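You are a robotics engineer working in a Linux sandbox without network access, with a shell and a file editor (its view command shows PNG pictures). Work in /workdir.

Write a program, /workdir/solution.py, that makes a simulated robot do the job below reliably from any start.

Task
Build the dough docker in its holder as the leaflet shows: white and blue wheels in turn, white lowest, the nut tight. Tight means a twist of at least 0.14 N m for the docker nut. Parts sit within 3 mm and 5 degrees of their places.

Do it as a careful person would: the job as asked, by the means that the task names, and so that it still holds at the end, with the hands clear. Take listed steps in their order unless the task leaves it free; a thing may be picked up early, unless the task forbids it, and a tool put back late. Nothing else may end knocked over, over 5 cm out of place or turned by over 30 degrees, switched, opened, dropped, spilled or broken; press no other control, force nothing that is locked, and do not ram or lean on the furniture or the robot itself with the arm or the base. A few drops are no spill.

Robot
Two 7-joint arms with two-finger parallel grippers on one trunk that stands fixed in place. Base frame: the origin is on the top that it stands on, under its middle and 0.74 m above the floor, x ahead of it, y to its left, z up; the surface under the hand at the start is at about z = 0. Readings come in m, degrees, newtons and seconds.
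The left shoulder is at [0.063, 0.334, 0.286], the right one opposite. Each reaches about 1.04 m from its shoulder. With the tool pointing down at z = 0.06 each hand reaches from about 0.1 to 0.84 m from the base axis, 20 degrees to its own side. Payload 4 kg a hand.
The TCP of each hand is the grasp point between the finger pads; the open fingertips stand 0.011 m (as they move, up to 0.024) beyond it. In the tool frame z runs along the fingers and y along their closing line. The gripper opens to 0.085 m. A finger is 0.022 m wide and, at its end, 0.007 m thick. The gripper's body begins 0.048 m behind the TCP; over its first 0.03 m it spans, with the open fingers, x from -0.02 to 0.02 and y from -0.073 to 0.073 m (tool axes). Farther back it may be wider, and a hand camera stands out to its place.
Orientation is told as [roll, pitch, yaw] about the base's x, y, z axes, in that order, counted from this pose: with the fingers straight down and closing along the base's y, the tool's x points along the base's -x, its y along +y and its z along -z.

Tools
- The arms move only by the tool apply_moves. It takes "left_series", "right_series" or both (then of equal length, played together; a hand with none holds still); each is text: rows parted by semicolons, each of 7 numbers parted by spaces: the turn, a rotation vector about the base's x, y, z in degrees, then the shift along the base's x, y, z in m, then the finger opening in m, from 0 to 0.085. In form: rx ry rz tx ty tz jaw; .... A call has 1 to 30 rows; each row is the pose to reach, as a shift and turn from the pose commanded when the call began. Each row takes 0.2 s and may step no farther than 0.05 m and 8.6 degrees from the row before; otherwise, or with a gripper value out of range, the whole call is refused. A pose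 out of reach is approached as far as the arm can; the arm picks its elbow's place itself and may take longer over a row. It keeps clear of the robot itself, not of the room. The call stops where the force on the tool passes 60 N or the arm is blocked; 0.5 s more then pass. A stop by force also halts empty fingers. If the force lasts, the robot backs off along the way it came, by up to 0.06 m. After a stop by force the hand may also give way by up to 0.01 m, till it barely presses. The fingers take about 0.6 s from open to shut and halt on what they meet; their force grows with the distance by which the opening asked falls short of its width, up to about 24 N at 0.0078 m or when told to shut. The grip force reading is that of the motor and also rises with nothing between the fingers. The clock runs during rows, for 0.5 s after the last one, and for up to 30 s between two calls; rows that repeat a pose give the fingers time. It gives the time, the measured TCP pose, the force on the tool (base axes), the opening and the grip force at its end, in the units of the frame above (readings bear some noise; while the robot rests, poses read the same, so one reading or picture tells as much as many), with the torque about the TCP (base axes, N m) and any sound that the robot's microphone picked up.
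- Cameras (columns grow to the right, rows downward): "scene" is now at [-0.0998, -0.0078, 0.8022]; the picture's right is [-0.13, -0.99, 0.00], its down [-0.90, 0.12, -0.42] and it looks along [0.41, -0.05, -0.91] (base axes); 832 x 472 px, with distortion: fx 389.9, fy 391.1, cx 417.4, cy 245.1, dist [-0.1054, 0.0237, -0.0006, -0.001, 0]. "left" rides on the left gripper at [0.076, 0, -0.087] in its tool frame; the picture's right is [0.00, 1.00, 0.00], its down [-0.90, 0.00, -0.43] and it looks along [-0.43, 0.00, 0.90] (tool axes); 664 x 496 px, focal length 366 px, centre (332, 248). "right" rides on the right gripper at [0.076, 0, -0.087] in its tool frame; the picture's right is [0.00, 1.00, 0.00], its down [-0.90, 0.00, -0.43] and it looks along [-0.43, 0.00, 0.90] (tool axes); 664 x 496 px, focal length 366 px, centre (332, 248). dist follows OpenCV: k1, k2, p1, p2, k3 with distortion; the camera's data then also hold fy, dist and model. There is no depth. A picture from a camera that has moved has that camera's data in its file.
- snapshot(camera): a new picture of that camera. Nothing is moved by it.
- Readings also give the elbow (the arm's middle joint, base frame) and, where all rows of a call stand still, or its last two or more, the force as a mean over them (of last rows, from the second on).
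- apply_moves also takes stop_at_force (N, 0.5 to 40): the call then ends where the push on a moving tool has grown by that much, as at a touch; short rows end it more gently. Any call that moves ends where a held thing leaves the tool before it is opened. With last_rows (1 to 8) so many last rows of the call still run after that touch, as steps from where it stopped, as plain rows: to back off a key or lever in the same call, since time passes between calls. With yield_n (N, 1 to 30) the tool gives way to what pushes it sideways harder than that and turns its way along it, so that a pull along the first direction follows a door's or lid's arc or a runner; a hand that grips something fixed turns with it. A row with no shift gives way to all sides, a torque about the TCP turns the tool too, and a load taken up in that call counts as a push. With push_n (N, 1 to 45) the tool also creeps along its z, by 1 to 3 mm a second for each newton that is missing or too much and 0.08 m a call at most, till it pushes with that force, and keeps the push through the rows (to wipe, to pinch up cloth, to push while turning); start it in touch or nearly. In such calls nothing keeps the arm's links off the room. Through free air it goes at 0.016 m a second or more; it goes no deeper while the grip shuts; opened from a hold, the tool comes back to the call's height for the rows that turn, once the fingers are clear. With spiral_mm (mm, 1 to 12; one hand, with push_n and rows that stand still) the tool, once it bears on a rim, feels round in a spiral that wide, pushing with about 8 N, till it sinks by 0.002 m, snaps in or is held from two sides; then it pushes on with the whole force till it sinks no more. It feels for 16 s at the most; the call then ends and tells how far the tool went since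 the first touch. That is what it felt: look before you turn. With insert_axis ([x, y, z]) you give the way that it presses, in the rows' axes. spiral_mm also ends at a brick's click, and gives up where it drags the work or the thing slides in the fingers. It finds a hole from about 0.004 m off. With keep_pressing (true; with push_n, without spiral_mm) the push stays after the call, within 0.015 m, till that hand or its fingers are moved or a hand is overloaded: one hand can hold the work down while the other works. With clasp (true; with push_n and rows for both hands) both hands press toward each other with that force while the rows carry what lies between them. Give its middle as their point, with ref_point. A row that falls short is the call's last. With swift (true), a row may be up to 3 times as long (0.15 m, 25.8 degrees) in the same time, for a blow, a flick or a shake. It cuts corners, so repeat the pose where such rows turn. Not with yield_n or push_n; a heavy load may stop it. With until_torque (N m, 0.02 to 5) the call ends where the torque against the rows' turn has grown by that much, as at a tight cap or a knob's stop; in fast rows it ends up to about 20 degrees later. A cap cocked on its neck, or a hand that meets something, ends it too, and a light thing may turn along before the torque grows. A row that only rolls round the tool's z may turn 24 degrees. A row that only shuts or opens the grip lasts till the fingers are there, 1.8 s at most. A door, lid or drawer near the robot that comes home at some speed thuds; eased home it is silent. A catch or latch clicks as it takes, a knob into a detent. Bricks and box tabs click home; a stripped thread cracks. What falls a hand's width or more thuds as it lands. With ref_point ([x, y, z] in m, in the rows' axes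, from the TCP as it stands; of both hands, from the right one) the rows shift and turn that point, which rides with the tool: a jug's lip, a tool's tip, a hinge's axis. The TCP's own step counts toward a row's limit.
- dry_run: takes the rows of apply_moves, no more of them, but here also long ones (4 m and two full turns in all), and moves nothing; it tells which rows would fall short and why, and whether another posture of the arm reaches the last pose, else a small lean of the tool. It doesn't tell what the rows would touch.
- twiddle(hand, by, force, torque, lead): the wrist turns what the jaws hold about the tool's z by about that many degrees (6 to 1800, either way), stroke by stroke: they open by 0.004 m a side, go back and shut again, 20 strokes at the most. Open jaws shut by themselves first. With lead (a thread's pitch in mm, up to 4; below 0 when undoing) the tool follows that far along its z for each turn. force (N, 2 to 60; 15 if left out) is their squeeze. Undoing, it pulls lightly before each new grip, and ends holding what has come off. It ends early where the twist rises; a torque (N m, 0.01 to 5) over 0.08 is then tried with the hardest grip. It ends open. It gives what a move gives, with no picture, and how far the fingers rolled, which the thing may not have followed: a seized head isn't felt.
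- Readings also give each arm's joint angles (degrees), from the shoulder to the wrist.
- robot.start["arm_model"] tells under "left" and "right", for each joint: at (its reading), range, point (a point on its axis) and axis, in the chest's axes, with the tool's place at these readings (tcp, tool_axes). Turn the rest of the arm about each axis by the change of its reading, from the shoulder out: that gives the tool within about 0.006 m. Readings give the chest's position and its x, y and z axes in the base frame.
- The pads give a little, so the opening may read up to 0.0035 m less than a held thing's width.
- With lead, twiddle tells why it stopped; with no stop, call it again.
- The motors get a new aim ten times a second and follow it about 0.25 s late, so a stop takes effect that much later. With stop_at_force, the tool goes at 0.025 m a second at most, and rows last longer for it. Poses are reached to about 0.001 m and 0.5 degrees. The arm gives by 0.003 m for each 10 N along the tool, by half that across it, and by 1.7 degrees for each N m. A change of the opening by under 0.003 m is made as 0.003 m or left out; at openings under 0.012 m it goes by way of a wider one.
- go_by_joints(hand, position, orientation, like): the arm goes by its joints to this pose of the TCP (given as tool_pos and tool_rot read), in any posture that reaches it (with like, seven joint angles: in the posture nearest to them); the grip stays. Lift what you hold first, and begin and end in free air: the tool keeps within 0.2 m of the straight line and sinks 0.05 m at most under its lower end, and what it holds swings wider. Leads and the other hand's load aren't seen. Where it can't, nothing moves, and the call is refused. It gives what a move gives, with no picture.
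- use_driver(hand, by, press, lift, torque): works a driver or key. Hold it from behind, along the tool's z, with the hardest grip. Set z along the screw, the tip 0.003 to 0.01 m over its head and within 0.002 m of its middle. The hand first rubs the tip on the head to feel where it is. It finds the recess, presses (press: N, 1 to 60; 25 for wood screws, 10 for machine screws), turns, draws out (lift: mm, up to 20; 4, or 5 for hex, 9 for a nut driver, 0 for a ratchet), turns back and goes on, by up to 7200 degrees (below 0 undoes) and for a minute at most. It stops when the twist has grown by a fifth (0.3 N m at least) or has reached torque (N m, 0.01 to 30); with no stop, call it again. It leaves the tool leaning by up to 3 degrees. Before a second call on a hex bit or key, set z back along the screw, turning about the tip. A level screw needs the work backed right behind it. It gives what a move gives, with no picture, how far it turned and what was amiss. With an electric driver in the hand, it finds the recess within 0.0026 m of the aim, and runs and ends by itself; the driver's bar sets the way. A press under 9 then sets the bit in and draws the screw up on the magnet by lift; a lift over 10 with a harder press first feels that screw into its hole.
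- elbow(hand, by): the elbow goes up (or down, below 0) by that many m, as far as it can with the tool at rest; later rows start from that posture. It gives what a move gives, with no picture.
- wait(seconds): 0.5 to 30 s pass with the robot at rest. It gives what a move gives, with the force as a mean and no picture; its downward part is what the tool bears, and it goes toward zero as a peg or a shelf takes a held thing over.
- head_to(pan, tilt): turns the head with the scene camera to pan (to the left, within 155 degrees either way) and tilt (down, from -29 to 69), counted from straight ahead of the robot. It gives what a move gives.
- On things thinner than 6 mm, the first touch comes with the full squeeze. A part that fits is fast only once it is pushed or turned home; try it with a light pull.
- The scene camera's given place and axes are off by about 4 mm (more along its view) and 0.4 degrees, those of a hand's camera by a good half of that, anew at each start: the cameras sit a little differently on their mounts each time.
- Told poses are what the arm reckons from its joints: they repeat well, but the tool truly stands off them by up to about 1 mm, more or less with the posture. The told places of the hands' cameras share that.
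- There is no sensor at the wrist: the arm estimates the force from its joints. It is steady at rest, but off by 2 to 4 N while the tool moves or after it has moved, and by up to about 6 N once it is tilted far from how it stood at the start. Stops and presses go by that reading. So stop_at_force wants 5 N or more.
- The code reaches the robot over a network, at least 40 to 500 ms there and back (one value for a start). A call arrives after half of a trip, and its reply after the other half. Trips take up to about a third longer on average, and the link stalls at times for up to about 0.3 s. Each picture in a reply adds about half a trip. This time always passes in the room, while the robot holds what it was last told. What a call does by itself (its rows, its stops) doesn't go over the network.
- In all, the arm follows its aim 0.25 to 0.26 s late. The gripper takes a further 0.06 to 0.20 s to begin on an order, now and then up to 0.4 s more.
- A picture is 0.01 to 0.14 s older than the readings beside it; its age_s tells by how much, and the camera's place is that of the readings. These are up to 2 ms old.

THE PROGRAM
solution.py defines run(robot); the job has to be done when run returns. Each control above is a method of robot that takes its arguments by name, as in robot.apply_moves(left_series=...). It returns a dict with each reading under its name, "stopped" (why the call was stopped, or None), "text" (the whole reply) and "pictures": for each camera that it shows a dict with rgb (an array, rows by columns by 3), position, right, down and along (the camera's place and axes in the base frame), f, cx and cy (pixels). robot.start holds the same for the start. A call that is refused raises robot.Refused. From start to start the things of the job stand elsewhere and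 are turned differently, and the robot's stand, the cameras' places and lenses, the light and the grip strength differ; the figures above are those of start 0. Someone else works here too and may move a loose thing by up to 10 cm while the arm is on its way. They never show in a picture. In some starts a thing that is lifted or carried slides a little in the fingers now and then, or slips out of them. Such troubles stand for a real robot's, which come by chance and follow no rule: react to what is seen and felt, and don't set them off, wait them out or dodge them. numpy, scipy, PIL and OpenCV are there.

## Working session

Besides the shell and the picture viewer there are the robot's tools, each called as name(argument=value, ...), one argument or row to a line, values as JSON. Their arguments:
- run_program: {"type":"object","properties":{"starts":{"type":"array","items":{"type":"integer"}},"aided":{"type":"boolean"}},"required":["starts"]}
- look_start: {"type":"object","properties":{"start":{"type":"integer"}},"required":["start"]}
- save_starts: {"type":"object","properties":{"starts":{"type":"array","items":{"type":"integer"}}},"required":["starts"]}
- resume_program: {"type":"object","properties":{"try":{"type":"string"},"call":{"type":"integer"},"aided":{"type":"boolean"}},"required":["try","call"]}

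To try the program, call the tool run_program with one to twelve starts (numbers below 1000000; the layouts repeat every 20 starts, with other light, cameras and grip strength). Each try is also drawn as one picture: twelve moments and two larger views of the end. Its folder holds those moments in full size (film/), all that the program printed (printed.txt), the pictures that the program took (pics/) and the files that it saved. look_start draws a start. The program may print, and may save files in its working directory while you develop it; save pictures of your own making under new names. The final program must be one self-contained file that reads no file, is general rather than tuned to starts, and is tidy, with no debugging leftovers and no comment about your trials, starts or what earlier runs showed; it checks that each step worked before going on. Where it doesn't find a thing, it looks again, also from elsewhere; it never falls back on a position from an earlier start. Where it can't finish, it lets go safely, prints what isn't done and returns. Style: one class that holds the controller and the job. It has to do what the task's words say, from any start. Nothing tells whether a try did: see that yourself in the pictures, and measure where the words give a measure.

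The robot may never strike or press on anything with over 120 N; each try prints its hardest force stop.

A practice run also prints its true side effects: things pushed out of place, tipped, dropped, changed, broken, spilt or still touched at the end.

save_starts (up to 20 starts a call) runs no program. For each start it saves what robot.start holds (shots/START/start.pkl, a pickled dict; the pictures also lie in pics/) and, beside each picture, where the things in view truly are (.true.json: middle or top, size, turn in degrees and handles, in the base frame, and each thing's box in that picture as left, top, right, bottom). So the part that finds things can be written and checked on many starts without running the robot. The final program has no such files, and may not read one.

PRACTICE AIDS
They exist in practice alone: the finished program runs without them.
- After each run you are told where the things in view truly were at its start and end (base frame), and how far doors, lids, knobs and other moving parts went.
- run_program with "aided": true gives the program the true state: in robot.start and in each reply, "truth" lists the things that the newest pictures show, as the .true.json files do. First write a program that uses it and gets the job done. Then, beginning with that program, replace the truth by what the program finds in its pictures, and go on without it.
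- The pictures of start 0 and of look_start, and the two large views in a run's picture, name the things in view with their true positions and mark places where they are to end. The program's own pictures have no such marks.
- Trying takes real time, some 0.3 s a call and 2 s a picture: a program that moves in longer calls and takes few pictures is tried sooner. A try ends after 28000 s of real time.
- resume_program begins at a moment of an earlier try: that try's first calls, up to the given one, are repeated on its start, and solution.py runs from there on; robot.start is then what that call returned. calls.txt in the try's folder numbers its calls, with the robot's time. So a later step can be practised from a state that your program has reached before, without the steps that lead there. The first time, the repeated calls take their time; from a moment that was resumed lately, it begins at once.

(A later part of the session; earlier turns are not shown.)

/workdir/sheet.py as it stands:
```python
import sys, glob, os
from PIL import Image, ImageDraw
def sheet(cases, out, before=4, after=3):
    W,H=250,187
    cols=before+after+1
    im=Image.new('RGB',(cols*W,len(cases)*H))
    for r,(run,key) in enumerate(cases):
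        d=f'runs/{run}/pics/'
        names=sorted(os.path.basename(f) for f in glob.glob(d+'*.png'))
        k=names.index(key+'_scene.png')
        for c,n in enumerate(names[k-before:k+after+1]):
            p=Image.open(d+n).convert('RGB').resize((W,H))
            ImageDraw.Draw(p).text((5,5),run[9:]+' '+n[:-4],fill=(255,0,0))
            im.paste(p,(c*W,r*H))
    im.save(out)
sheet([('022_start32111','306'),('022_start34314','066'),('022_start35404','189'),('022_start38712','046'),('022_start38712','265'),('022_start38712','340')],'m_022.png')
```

run_program(
  starts=[40012,41101,42203,43305,44407,45509,46610,47713,48815,49916,51018,52119],
)

```text
start 40012: the program ran to its end; ended at 700 s after 322 calls; force stops 0; side effects: none; picture: runs/023_start40012/film.png
truly, at the start (base frame, m): end disc middle [0.473, -0.107, 0.004], turned 11.0 degrees; white pin wheel middle [0.183, 0.301, 0.005], turned -59.0 degrees; wheel spacer middle [0.45, 0.129, 0.005], turned -161.0 degrees; blue pin wheel middle [0.468, -0.035, 0.005], turned -81.0 degrees; wheel spacer middle [0.252, -0.057, 0.005], turned -23.0 degrees; white pin wheel middle [0.3, 0.199, 0.005], turned -56.0 degrees; wheel spacer middle [0.193, -0.113, 0.005], turned 106.0 degrees; blue pin wheel middle [0.157, 0.102, 0.005], turned 30.0 degrees; wheel spacer middle [0.412, -0.237, 0.005], turned 176.0 degrees; white pin wheel middle [0.348, 0.112, 0.005], turned 96.0 degrees; wheel spacer middle [0.328, -0.19, 0.005], turned 69.0 degrees; blue pin wheel middle [0.467, 0.269, 0.005], turned -53.0 degrees; end disc middle [0.239, -0.223, 0.004], turned -19.0 degrees; docker nut middle [0.228, 0.01, 0.006], turned 167.0 degrees; docker frame middle [0.395, -0.072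, 0.097], turned -90.0 degrees; leaflet middle [0.614, -0.002, 0.133], turned -90.0 degrees
truly, at the end (base frame, m): end disc middle [0.396, 0.017, 0.159], turned 39.0 degrees; white pin wheel middle [0.395, 0.017, 0.13], turned -14.0 degrees; blue pin wheel middle [0.395, 0.018, 0.071], turned -67.0 degrees; white pin wheel middle [0.395, 0.017, 0.09], turned -76.0 degrees; blue pin wheel middle [0.395, 0.017, 0.15], turned -22.0 degrees; wheel spacer middle [0.395, 0.017, 0.12], turned -139.0 degrees; white pin wheel middle [0.395, 0.017, 0.051], turned 106.0 degrees; wheel spacer middle [0.395, 0.017, 0.14], turned -172.0 degrees; blue pin wheel middle [0.395, 0.017, 0.11], turned -114.0 degrees; docker nut middle [0.395, 0.018, 0.172], turned 169.0 degrees
The dough docker is built; its nut withstands 0.22 N m.

start 41101: the program ran to its end; ended at 668 s after 317 calls; force stops 0; side effects: none; picture: runs/023_start41101/film.png
truly, at the start (base frame, m): end disc middle [0.238, 0.031, 0.004], turned 15.0 degrees; white pin wheel middle [0.309, 0.251, 0.005], turned 91.0 degrees; wheel spacer middle [0.412, 0.211, 0.005], turned -26.0 degrees; blue pin wheel middle [0.327, 0.158, 0.005], turned -78.0 degrees; wheel spacer middle [0.256, -0.172, 0.005], turned 122.0 degrees; white pin wheel middle [0.465, 0.048, 0.005], turned -10.0 degrees; wheel spacer middle [0.235, -0.115, 0.005], turned -164.0 degrees; blue pin wheel middle [0.397, 0.285, 0.005], turned 88.0 degrees; wheel spacer middle [0.287, 0.02, 0.005], turned -65.0 degrees; white pin wheel middle [0.442, 0.142, 0.005], turned -120.0 degrees; wheel spacer middle [0.425, -0.214, 0.005], turned -133.0 degrees; blue pin wheel middle [0.494, 0.301, 0.005], turned 47.0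 degrees; end disc middle [0.169, 0.027, 0.004], turned -180.0 degrees; docker nut middle [0.307, -0.172, 0.006], turned -152.0 degrees; docker frame middle [0.395, -0.072, 0.097], turned -90.0 degrees; leaflet middle [0.621, -0.017, 0.133], turned -91.0 degrees
truly, at the end (base frame, m): white pin wheel middle [0.395, 0.018, 0.13], turned 75.0 degrees; blue pin wheel middle [0.395, 0.018, 0.071], turned -112.0 degrees; white pin wheel middle [0.395, 0.018, 0.051], turned 12.0 degrees; blue pin wheel middle [0.395, 0.018, 0.11], turned 67.0 degrees; white pin wheel middle [0.395, 0.018, 0.09], turned -136.0 degrees; blue pin wheel middle [0.395, 0.018, 0.15], turned 23.0 degrees; end disc middle [0.395, 0.018, 0.159], turned -171.0 degrees; docker nut middle [0.395, 0.018, 0.172], turned -120.0 degrees
The dough docker is built; its nut withstands 0.20 N m.

start 42203: the program ran to its end; ended at 779 s after 339 calls; force stops 0; side effects: none; picture: runs/023_start42203/film.png
truly, at the start (base frame, m): end disc middle [0.115, -0.081, 0.004], turned -34.0 degrees; white pin wheel middle [0.297, 0.005, 0.005], turned -77.0 degrees; wheel spacer middle [0.078, -0.2, 0.005], turned -56.0 degrees; blue pin wheel middle [0.413, -0.136, 0.005], turned -113.0 degrees; wheel spacer middle [0.244, -0.19, 0.005], turned 96.0 degrees; white pin wheel middle [0.263, 0.116, 0.005], turned 46.0 degrees; wheel spacer middle [0.283, -0.306, 0.005], turned 15.0 degrees; blue pin wheel middle [0.103, 0.168, 0.005], turned 31.0 degrees; wheel spacer middle [0.162, -0.24, 0.005], turned 54.0 degrees; white pin wheel middle [0.395, 0.055, 0.005], turned -10.0 degrees; wheel spacer middle [0.243, -0.064, 0.005], turned 60.0 degrees; blue pin wheel middle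 [0.399, 0.15, 0.005], turned 121.0 degrees; end disc middle [0.222, -0.365, 0.004], turned -124.0 degrees; docker nut middle [0.369, -0.434, 0.006], turned 89.0 degrees; leaflet middle [0.564, -0.152, 0.133], turned -90.0 degrees; docker frame middle [0.345, -0.222, 0.097], turned -90.0 degrees
truly, at the end (base frame, m): white pin wheel middle [0.346, -0.132, 0.051], turned -105.0 degrees; blue pin wheel middle [0.345, -0.132, 0.071], turned -114.0 degrees; white pin wheel middle [0.345, -0.133, 0.13], turned 15.0 degrees; blue pin wheel middle [0.345, -0.133, 0.15], turned 23.0 degrees; white pin wheel middle [0.345, -0.133, 0.09], turned -46.0 degrees; blue pin wheel middle [0.345, -0.133, 0.11], turned 69.0 degrees; end disc middle [0.346, -0.133, 0.159], turned -71.0 degrees; docker nut middle [0.345, -0.133, 0.172], turned 109.0 degrees
The dough docker is built; its nut withstands 0.38 N m.

start 43305: the program ran to its end; ended at 710 s after 348 calls; force stops 0; side effects: none; picture: runs/023_start43305/film.png
truly, at the start (base frame, m): end disc middle [0.247, -0.001, 0.004], turned -90.0 degrees; white pin wheel middle [0.356, 0.371, 0.005], turned -83.0 degrees; wheel spacer middle [0.308, -0.068, 0.005], turned 166.0 degrees; blue pin wheel middle [0.463, 0.098, 0.005], turned -134.0 degrees; wheel spacer middle [0.257, 0.423, 0.005], turned -162.0 degrees; white pin wheel middle [0.309, 0.27, 0.005], turned -151.0 degrees; wheel spacer middle [0.279, -0.215, 0.005], turned 12.0 degrees; blue pin wheel middle [0.466, 0.402, 0.005], turned -119.0 degrees; wheel spacer middle [0.212, 0.155, 0.005], turned -12.0 degrees; white pin wheel middle [0.211, 0.277, 0.005], turned -98.0 degrees; wheel spacer middle [0.187, 0.028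, 0.005], turned 135.0 degrees; blue pin wheel middle [0.461, 0.278, 0.005], turned -160.0 degrees; end disc middle [0.111, -0.021, 0.004], turned 42.0 degrees; docker nut middle [0.337, 0.142, 0.006], turned 92.0 degrees; docker frame middle [0.395, 0.028, 0.097], turned -90.0 degrees; leaflet middle [0.614, 0.098, 0.133], turned -90.0 degrees
truly, at the end (base frame, m): white pin wheel middle [0.395, 0.118, 0.09], turned -114.0 degrees; blue pin wheel middle [0.395, 0.117, 0.071], turned -161.0 degrees; white pin wheel middle [0.395, 0.117, 0.051], turned -163.0 degrees; blue pin wheel middle [0.395, 0.117, 0.15], turned -159.0 degrees; white pin wheel middle [0.395, 0.117, 0.13], turned -105.0 degrees; blue pin wheel middle [0.395, 0.117, 0.11], turned 159.0 degrees; end disc middle [0.395, 0.117, 0.159], turned 38.0 degrees; docker nut middle [0.395, 0.117, 0.172], turned 132.0 degrees
The dough docker is built; its nut withstands 0.33 N m.

start 44407: the program ran to its end; ended at 727 s after 337 calls; force stops 0; side effects: none; picture: runs/023_start44407/film.png
truly, at the start (base frame, m): end disc middle [0.168, -0.356, 0.004], turned 78.0 degrees; white pin wheel middle [0.109, -0.067, 0.005], turned 78.0 degrees; wheel spacer middle [0.333, -0.367, 0.005], turned -40.0 degrees; blue pin wheel middle [0.23, 0.188, 0.005], turned -179.0 degrees; wheel spacer middle [0.149, 0.094, 0.005], turned -106.0 degrees; white pin wheel middle [0.363, 0.025, 0.005], turned -38.0 degrees; wheel spacer middle [0.295, -0.093, 0.005], turned 149.0 degrees; blue pin wheel middle [0.486, 0.189, 0.005], turned -161.0 degrees; wheel spacer middle [0.201, -0.188, 0.005], turned -112.0 degrees; white pin wheel middle [0.055, 0.136, 0.005], turned -112.0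 degrees; wheel spacer middle [0.255, -0.344, 0.005], turned 77.0 degrees; blue pin wheel middle [0.468, 0.076, 0.005], turned 27.0 degrees; end disc middle [0.24, -0.012, 0.004], turned -169.0 degrees; docker nut middle [0.259, -0.252, 0.006], turned 97.0 degrees; leaflet middle [0.562, -0.197, 0.133], turned -87.0 degrees; docker frame middle [0.345, -0.172, 0.097], turned -90.0 degrees
truly, at the end (base frame, m): end disc middle [0.345, -0.082, 0.159], turned 46.0 degrees; white pin wheel middle [0.345, -0.082, 0.09], turned 78.0 degrees; blue pin wheel middle [0.345, -0.082, 0.071], turned 117.0 degrees; white pin wheel middle [0.345, -0.082, 0.051], turned -45.0 degrees; blue pin wheel middle [0.345, -0.082, 0.15], turned 158.0 degrees; white pin wheel middle [0.345, -0.082, 0.13], turned -135.0 degrees; blue pin wheel middle [0.345, -0.082, 0.11], turned -22.0 degrees; docker nut middle [0.345, -0.082, 0.172], turned -144.0 degrees
The dough docker is built; its nut withstands 0.28 N m.

start 45509: the program ran to its end; ended at 876 s after 341 calls; force stops 0; side effects: none; picture: runs/023_start45509/film.png
truly, at the start (base frame, m): end disc middle [0.109, -0.101, 0.004], turned -146.0 degrees; white pin wheel middle [0.189, 0.236, 0.005], turned -9.0 degrees; wheel spacer middle [0.003, 0.149, 0.005], turned -62.0 degrees; blue pin wheel middle [0.167, -0.025, 0.005], turned 138.0 degrees; wheel spacer middle [0.254, 0.064, 0.005], turned -85.0 degrees; white pin wheel middle [0.33, 0.307, 0.005], turned -20.0 degrees; wheel spacer middle [0.429, -0.153, 0.005], turned 116.0 degrees; blue pin wheel middle [0.166, 0.365, 0.005], turned -177.0 degrees; wheel spacer middle [0.362, 0.147, 0.005], turned -119.0 degrees; white pin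 wheel middle [0.281, 0.208, 0.005], turned 38.0 degrees; wheel spacer middle [0.25, -0.158, 0.005], turned -34.0 degrees; blue pin wheel middle [0.465, 0.331, 0.005], turned -102.0 degrees; end disc middle [0.406, 0.218, 0.004], turned -119.0 degrees; docker nut middle [0.151, 0.147, 0.006], turned 24.0 degrees; docker frame middle [0.345, -0.022, 0.097], turned -90.0 degrees; leaflet middle [0.565, 0.065, 0.133], turned -88.0 degrees
truly, at the end (base frame, m): end disc middle [0.345, 0.067, 0.159], turned -140.0 degrees; white pin wheel middle [0.345, 0.067, 0.13], turned -75.0 degrees; blue pin wheel middle [0.345, 0.067, 0.071], turned 156.0 degrees; white pin wheel middle [0.345, 0.067, 0.09], turned -45.0 degrees; blue pin wheel middle [0.345, 0.067, 0.15], turned -152.0 degrees; white pin wheel middle [0.345, 0.067, 0.051], turned 12.0 degrees; blue pin wheel middle [0.345, 0.067, 0.11], turned 157.0 degrees; docker nut middle [0.345, 0.067, 0.172], turned 22.0 degrees
The dough docker is built; its nut withstands 0.21 N m.

start 46610: the program ran to its end; ended at 708 s after 343 calls; force stops 0; side effects: none; picture: runs/023_start46610/film.png
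truly, at the start (base frame, m): end disc middle [0.319, -0.371, 0.004], turned -139.0 degrees; white pin wheel middle [0.179, -0.022, 0.005], turned 45.0 degrees; wheel spacer middle [0.295, -0.126, 0.005], turned -165.0 degrees; blue pin wheel middle [0.336, 0.153, 0.005], turned -125.0 degrees; wheel spacer middle [0.49, -0.151, 0.005], turned -7.0 degrees; white pin wheel middle [0.442, 0.138, 0.005], turned 24.0 degrees; wheel spacer middle [0.293, -0.19, 0.005], turned -54.0 degrees; blue pin wheel middle [0.149, 0.217, 0.005], turned -167.0 degrees; wheel spacer middle [0.254, -0.316, 0.005], turned 159.0 degrees; white pin wheel middle [0.193, -0.108, 0.005], turned -93.0 degrees; wheel spacer middle [0.315, -0.007, 0.005], turned 97.0 degrees; blue pin wheel middle [0.466, 0.32, 0.005], turned 163.0 degrees; end disc middle [0.465, -0.09, 0.004], turned -173.0 degrees; docker nut middle [0.271, -0.077, 0.006], turned -32.0 degrees; leaflet middle [0.614, -0.002, 0.133], turned -90.0 degrees; docker frame middle [0.395, -0.072, 0.097], turned -90.0 degrees
truly, at the end (base frame, m): white pin wheel middle [0.395, 0.018, 0.051], turned 12.0 degrees; blue pin wheel middle [0.395, 0.018, 0.071], turned -160.0 degrees; white pin wheel middle [0.395, 0.018, 0.09], turned 45.0 degrees; blue pin wheel middle [0.395, 0.018, 0.11], turned -158.0 degrees; white pin wheel middle [0.395, 0.018, 0.13], turned -105.0 degrees; blue pin wheel middle [0.395, 0.018, 0.15], turned 157.0 degrees; end disc middle [0.395, 0.018, 0.159], turned 156.0 degrees; docker nut middle [0.395, 0.018, 0.172], turned -1.0 degrees
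The dough docker is built; its nut withstands 0.25 N m.

start 47713: the program ran to its end; ended at 802 s after 340 calls; force stops 0; side effects: none; picture: runs/023_start47713/film.png
truly, at the start (base frame, m): end disc middle [0.285, -0.214, 0.004], turned 66.0 degrees; white pin wheel middle [0.086, 0.176, 0.005], turned 111.0 degrees; wheel spacer middle [0.481, 0.157, 0.005], turned -144.0 degrees; blue pin wheel middle [0.342, 0.26, 0.005], turned -90.0 degrees; wheel spacer middle [0.343, 0.019, 0.005], turned -151.0 degrees; white pin wheel middle [0.47, 0.084, 0.005], turned 172.0 degrees; wheel spacer middle [0.411, -0.125, 0.005], turned -158.0 degrees; blue pin wheel middle [0.274, 0.005, 0.005], turned -71.0 degrees; wheel spacer middle [0.216, 0.139, 0.005], turned 154.0 degrees; white pin wheel middle [0.466, 0.243, 0.005], turned -151.0 degrees; wheel spacer middle [0.341, 0.192, 0.005], turned 136.0 degrees; blue pin wheel middle [0.455, 0.409, 0.005], turned -12.0 degrees; end disc middle [0.317, 0.09, 0.004], turned 70.0 degrees; docker nut middle [0.124, -0.049, 0.006], turned 15.0 degrees; docker frame middle [0.395, 0.028, 0.097], turned -90.0 degrees; leaflet middle [0.618, 0.02, 0.133], turned -90.0 degrees
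truly, at the end (base frame, m): end disc middle [0.395, 0.117, 0.159], turned 67.0 degrees; white pin wheel middle [0.395, 0.117, 0.13], turned 73.0 degrees; blue pin wheel middle [0.395, 0.117, 0.071], turned -114.0 degrees; white pin wheel middle [0.395, 0.117, 0.051], turned 165.0 degrees; blue pin wheel middle [0.395, 0.117, 0.11], turned -23.0 degrees; white pin wheel middle [0.395, 0.117, 0.09], turned -166.0 degrees; blue pin wheel middle [0.395, 0.117, 0.15], turned -69.0 degrees; docker nut middle [0.395, 0.117, 0.172], turned 95.0 degrees
The dough docker is built; its nut withstands 0.28 N m.

start 48815: the program ran to its end; ended at 808 s after 391 calls; force stops 0; side effects: none; picture: runs/023_start48815/film.png
truly, at the start (base frame, m): end disc middle [0.417, 0.208, 0.004], turned -169.0 degrees; white pin wheel middle [0.16, 0.298, 0.005], turned 6.0 degrees; wheel spacer middle [0.417, 0.101, 0.005], turned -103.0 degrees; blue pin wheel middle [0.265, 0.292, 0.005], turned 146.0 degrees; wheel spacer middle [0.093, -0.054, 0.005], turned 180.0 degrees; white pin wheel middle [0.189, 0.414, 0.005], turned -102.0 degrees; wheel spacer middle [0.247, -0.048, 0.005], turned 15.0 degrees; wheel spacer middle [0.17, -0.145, 0.005], turned 131.0 degrees; white pin wheel middle [0.257, 0.205, 0.005], turned 90.0 degrees; wheel spacer middle [0.218, 0.032, 0.005], turned -47.0 degrees; blue pin wheel middle [0.371, 0.41, 0.005], turned 169.0 degrees; end disc middle [0.354, -0.138, 0.004], turned -29.0 degrees; docker nut middle [0.168, 0.072, 0.006], turned -75.0 degrees; docker frame middle [0.345, 0.078, 0.097], turned -90.0 degrees; leaflet middle [0.559, 0.155, 0.133], turned -89.0 degrees; copper hopper middle [0.39, 0.608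, 0.022], turned -90.0 degrees
truly, at the end (base frame, m): white pin wheel middle [0.345, 0.168, 0.09], turned 13.0 degrees; blue pin wheel middle [0.345, 0.168, 0.071], turned 155.0 degrees; white pin wheel middle [0.345, 0.168, 0.13], turned -134.0 degrees; blue pin wheel middle [0.345, 0.168, 0.15], turned -67.0 degrees; white pin wheel middle [0.344, 0.168, 0.051], turned -45.0 degrees; blue pin wheel middle [0.345, 0.168, 0.11], turned 113.0 degrees; end disc middle [0.345, 0.168, 0.159], turned -34.0 degrees; docker nut middle [0.345, 0.168, 0.172], turned -74.0 degrees
The dough docker is built; its nut withstands 0.27 N m.

start 49916: the program ran to its end; ended at 863 s after 353 calls; force stops 0; side effects: none; picture: runs/023_start49916/film.png
truly, at the start (base frame, m): end disc middle [0.237, -0.223, 0.004], turned -67.0 degrees; white pin wheel middle [0.364, 0.136, 0.005], turned -56.0 degrees; wheel spacer middle [0.48, -0.154, 0.005], turned 113.0 degrees; blue pin wheel middle [0.527, 0.214, 0.005], turned 112.0 degrees; wheel spacer middle [0.141, -0.052, 0.005], turned 44.0 degrees; white pin wheel middle [0.461, 0.085, 0.005], turned -127.0 degrees; wheel spacer middle [0.184, -0.183, 0.005], turned -15.0 degrees; blue pin wheel middle [0.106, 0.103, 0.005], turned 115.0 degrees; wheel spacer middle [0.3, -0.257, 0.005], turned 100.0 degrees; white pin wheel middle [0.248, 0.104, 0.005], turned 174.0 degrees; wheel spacer middle [0.306, -0.047, 0.005], turned 113.0 degrees; blue pin wheel middle [0.47, -0.064, 0.005], turned 114.0 degrees; end disc middle [0.263, -0.117, 0.004], turned -101.0 degrees; docker nut middle [0.307, -0.195, 0.006], turned -108.0 degrees; docker frame middle [0.395, -0.172, 0.097], turned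 -90.0 degrees; leaflet middle [0.621, -0.104, 0.133], turned -90.0 degrees
truly, at the end (base frame, m): end disc middle [0.395, -0.083, 0.159], turned -66.0 degrees; white pin wheel middle [0.395, -0.082, 0.09], turned -102.0 degrees; blue pin wheel middle [0.395, -0.082, 0.15], turned 70.0 degrees; white pin wheel middle [0.395, -0.082, 0.13], turned -135.0 degrees; blue pin wheel middle [0.395, -0.083, 0.11], turned 114.0 degrees; white pin wheel middle [0.395, -0.082, 0.051], turned 167.0 degrees; blue pin wheel middle [0.395, -0.083, 0.071], turned 117.0 degrees; docker nut middle [0.395, -0.082, 0.172], turned 34.0 degrees
The dough docker is built; its nut withstands 0.20 N m.

start 51018: the program ran to its end; ended at 839 s after 345 calls; force stops 0; side effects: none; picture: runs/023_start51018/film.png
truly, at the start (base frame, m): end disc middle [0.173, -0.07, 0.004], turned 65.0 degrees; white pin wheel middle [0.119, 0.06, 0.005], turned -90.0 degrees; wheel spacer middle [0.228, -0.046, 0.005], turned 114.0 degrees; blue pin wheel middle [0.29, 0.184, 0.005], turned 96.0 degrees; wheel spacer middle [0.151, -0.119, 0.005], turned -5.0 degrees; white pin wheel middle [0.325, 0.095, 0.005], turned 101.0 degrees; wheel spacer middle [0.145, -0.182, 0.005], turned -171.0 degrees; blue pin wheel middle [0.076, 0.211, 0.005], turned -18.0 degrees; wheel spacer middle [0.383, -0.112, 0.005], turned 115.0 degrees; white pin wheel middle [0.211, 0.117, 0.005], turned -1.0 degrees; wheel spacer middle [0.232, -0.315, 0.005], turned -25.0 degrees; blue pin wheel middle [0.083, -0.054, 0.005], turned -86.0 degrees; end disc middle [0.145, -0.268, 0.004], turned -37.0 degrees; docker nut middle [0.313, -0.291, 0.006], turned 68.0 degrees; docker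 frame middle [0.295, -0.122, 0.097], turned -90.0 degrees; leaflet middle [0.516, -0.046, 0.133], turned -90.0 degrees
truly, at the end (base frame, m): white pin wheel middle [0.295, -0.033, 0.13], turned -75.0 degrees; blue pin wheel middle [0.295, -0.033, 0.071], turned 108.0 degrees; white pin wheel middle [0.295, -0.033, 0.09], turned 105.0 degrees; blue pin wheel middle [0.295, -0.033, 0.11], turned 23.0 degrees; white pin wheel middle [0.295, -0.033, 0.051], turned -15.0 degrees; blue pin wheel middle [0.296, -0.033, 0.15], turned -65.0 degrees; end disc middle [0.296, -0.033, 0.159], turned -57.0 degrees; docker nut middle [0.295, -0.033, 0.172], turned 98.0 degrees
The dough docker is built; its nut withstands 0.37 N m.

start 52119: the program ran to its end; ended at 909 s after 359 calls; force stops 0; side effects: none; picture: runs/023_start52119/film.png
truly, at the start (base frame, m): end disc middle [0.196, -0.204, 0.004], turned 126.0 degrees; white pin wheel middle [0.26, -0.119, 0.005], turned 100.0 degrees; wheel spacer middle [0.282, 0.059, 0.005], turned -60.0 degrees; blue pin wheel middle [0.301, 0.274, 0.005], turned -96.0 degrees; wheel spacer middle [0.091, -0.151, 0.005], turned -143.0 degrees; white pin wheel middle [0.391, 0.152, 0.005], turned -8.0 degrees; wheel spacer middle [0.136, -0.163, 0.005], turned 87.0 degrees; blue pin wheel middle [0.249, 0.145, 0.005], turned -2.0 degrees; wheel spacer middle [0.235, 0.036, 0.005], turned 87.0 degrees; white pin wheel middle [0.125, 0.209, 0.005], turned -33.0 degrees; wheel spacer middle [0.268, -0.239, 0.005], turned -72.0 degrees; blue pin wheel middle [0.441, 0.291, 0.005], turned -112.0 degrees; end disc middle [0.132, -0.288, 0.004], turned 2.0 degrees; docker nut middle [0.148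, 0.017, 0.006], turned -119.0 degrees; leaflet middle [0.558, -0.003, 0.133], turned -89.0 degrees; docker frame middle [0.345, -0.072, 0.097], turned -90.0 degrees
truly, at the end (base frame, m): white pin wheel middle [0.345, 0.017, 0.09], turned -106.0 degrees; blue pin wheel middle [0.345, 0.018, 0.15], turned -67.0 degrees; white pin wheel middle [0.346, 0.017, 0.051], turned -46.0 degrees; blue pin wheel middle [0.345, 0.017, 0.071], turned -26.0 degrees; white pin wheel middle [0.345, 0.017, 0.13], turned 43.0 degrees; blue pin wheel middle [0.345, 0.017, 0.11], turned -158.0 degrees; end disc middle [0.346, 0.017, 0.159], turned 36.0 degrees; docker nut middle [0.345, 0.017, 0.172], turned -79.0 degrees
The dough docker is built; its nut withstands 0.23 N m.
```

```bash
cd /workdir; cmp solution.py runs/023_start52119/solution.py && echo same; cp solution.py final_v2.py; for d in runs/023_*; do echo "$d: $(ls $d/pics | grep scene | grep png | tr '\n' ' ') | $(ls $d/pics | grep -c png) pics"; done
python - <<'E'
import glob,os
src=open('/workdir/sheet.py').read().split("sheet([(")[0]
exec(src)
cases=[(f.split('/')[1],os.path.basename(f)[:3]) for f in sorted(glob.glob('runs/023_*/pics/*_scene.png')) if int(os.path.basename(f)[:3])>8]
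print(cases)
sheet(cases,'m_023.png')
E
```

```text
same
runs/023_start40012: 000_scene.png 005_scene.png  | 71 pics
runs/023_start41101: 000_scene.png 005_scene.png 295_scene.png  | 70 pics
runs/023_start42203: 000_scene.png 005_scene.png  | 74 pics
runs/023_start43305: 000_scene.png 005_scene.png  | 78 pics
runs/023_start44407: 000_scene.png 005_scene.png  | 76 pics
runs/023_start45509: 000_scene.png 005_scene.png  | 73 pics
runs/023_start46610: 000_scene.png 005_scene.png 265_scene.png  | 76 pics
runs/023_start47713: 000_scene.png 005_scene.png  | 76 pics
runs/023_start48815: 000_scene.png 005_scene.png  | 78 pics
runs/023_start49916: 000_scene.png 005_scene.png  | 74 pics
runs/023_start51018: 000_scene.png 005_scene.png  | 76 pics
runs/023_start52119: 000_scene.png 005_scene.png  | 73 pics
[('023_start41101', '295'), ('023_start46610', '265')]
```

View /workdir/m_023.png

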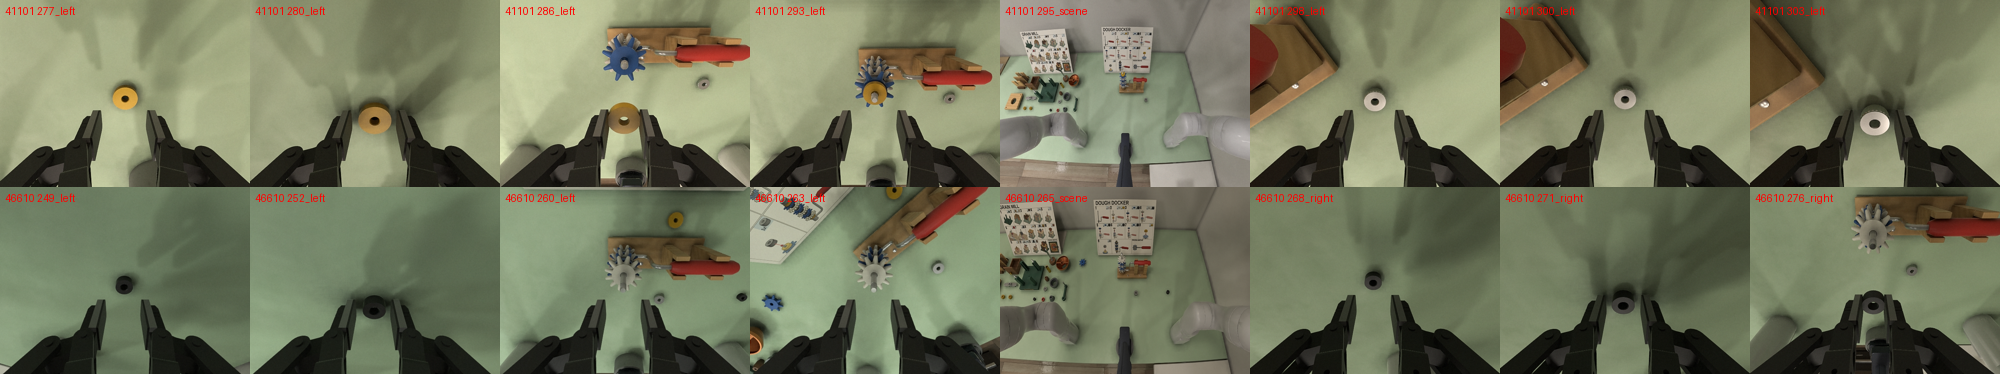

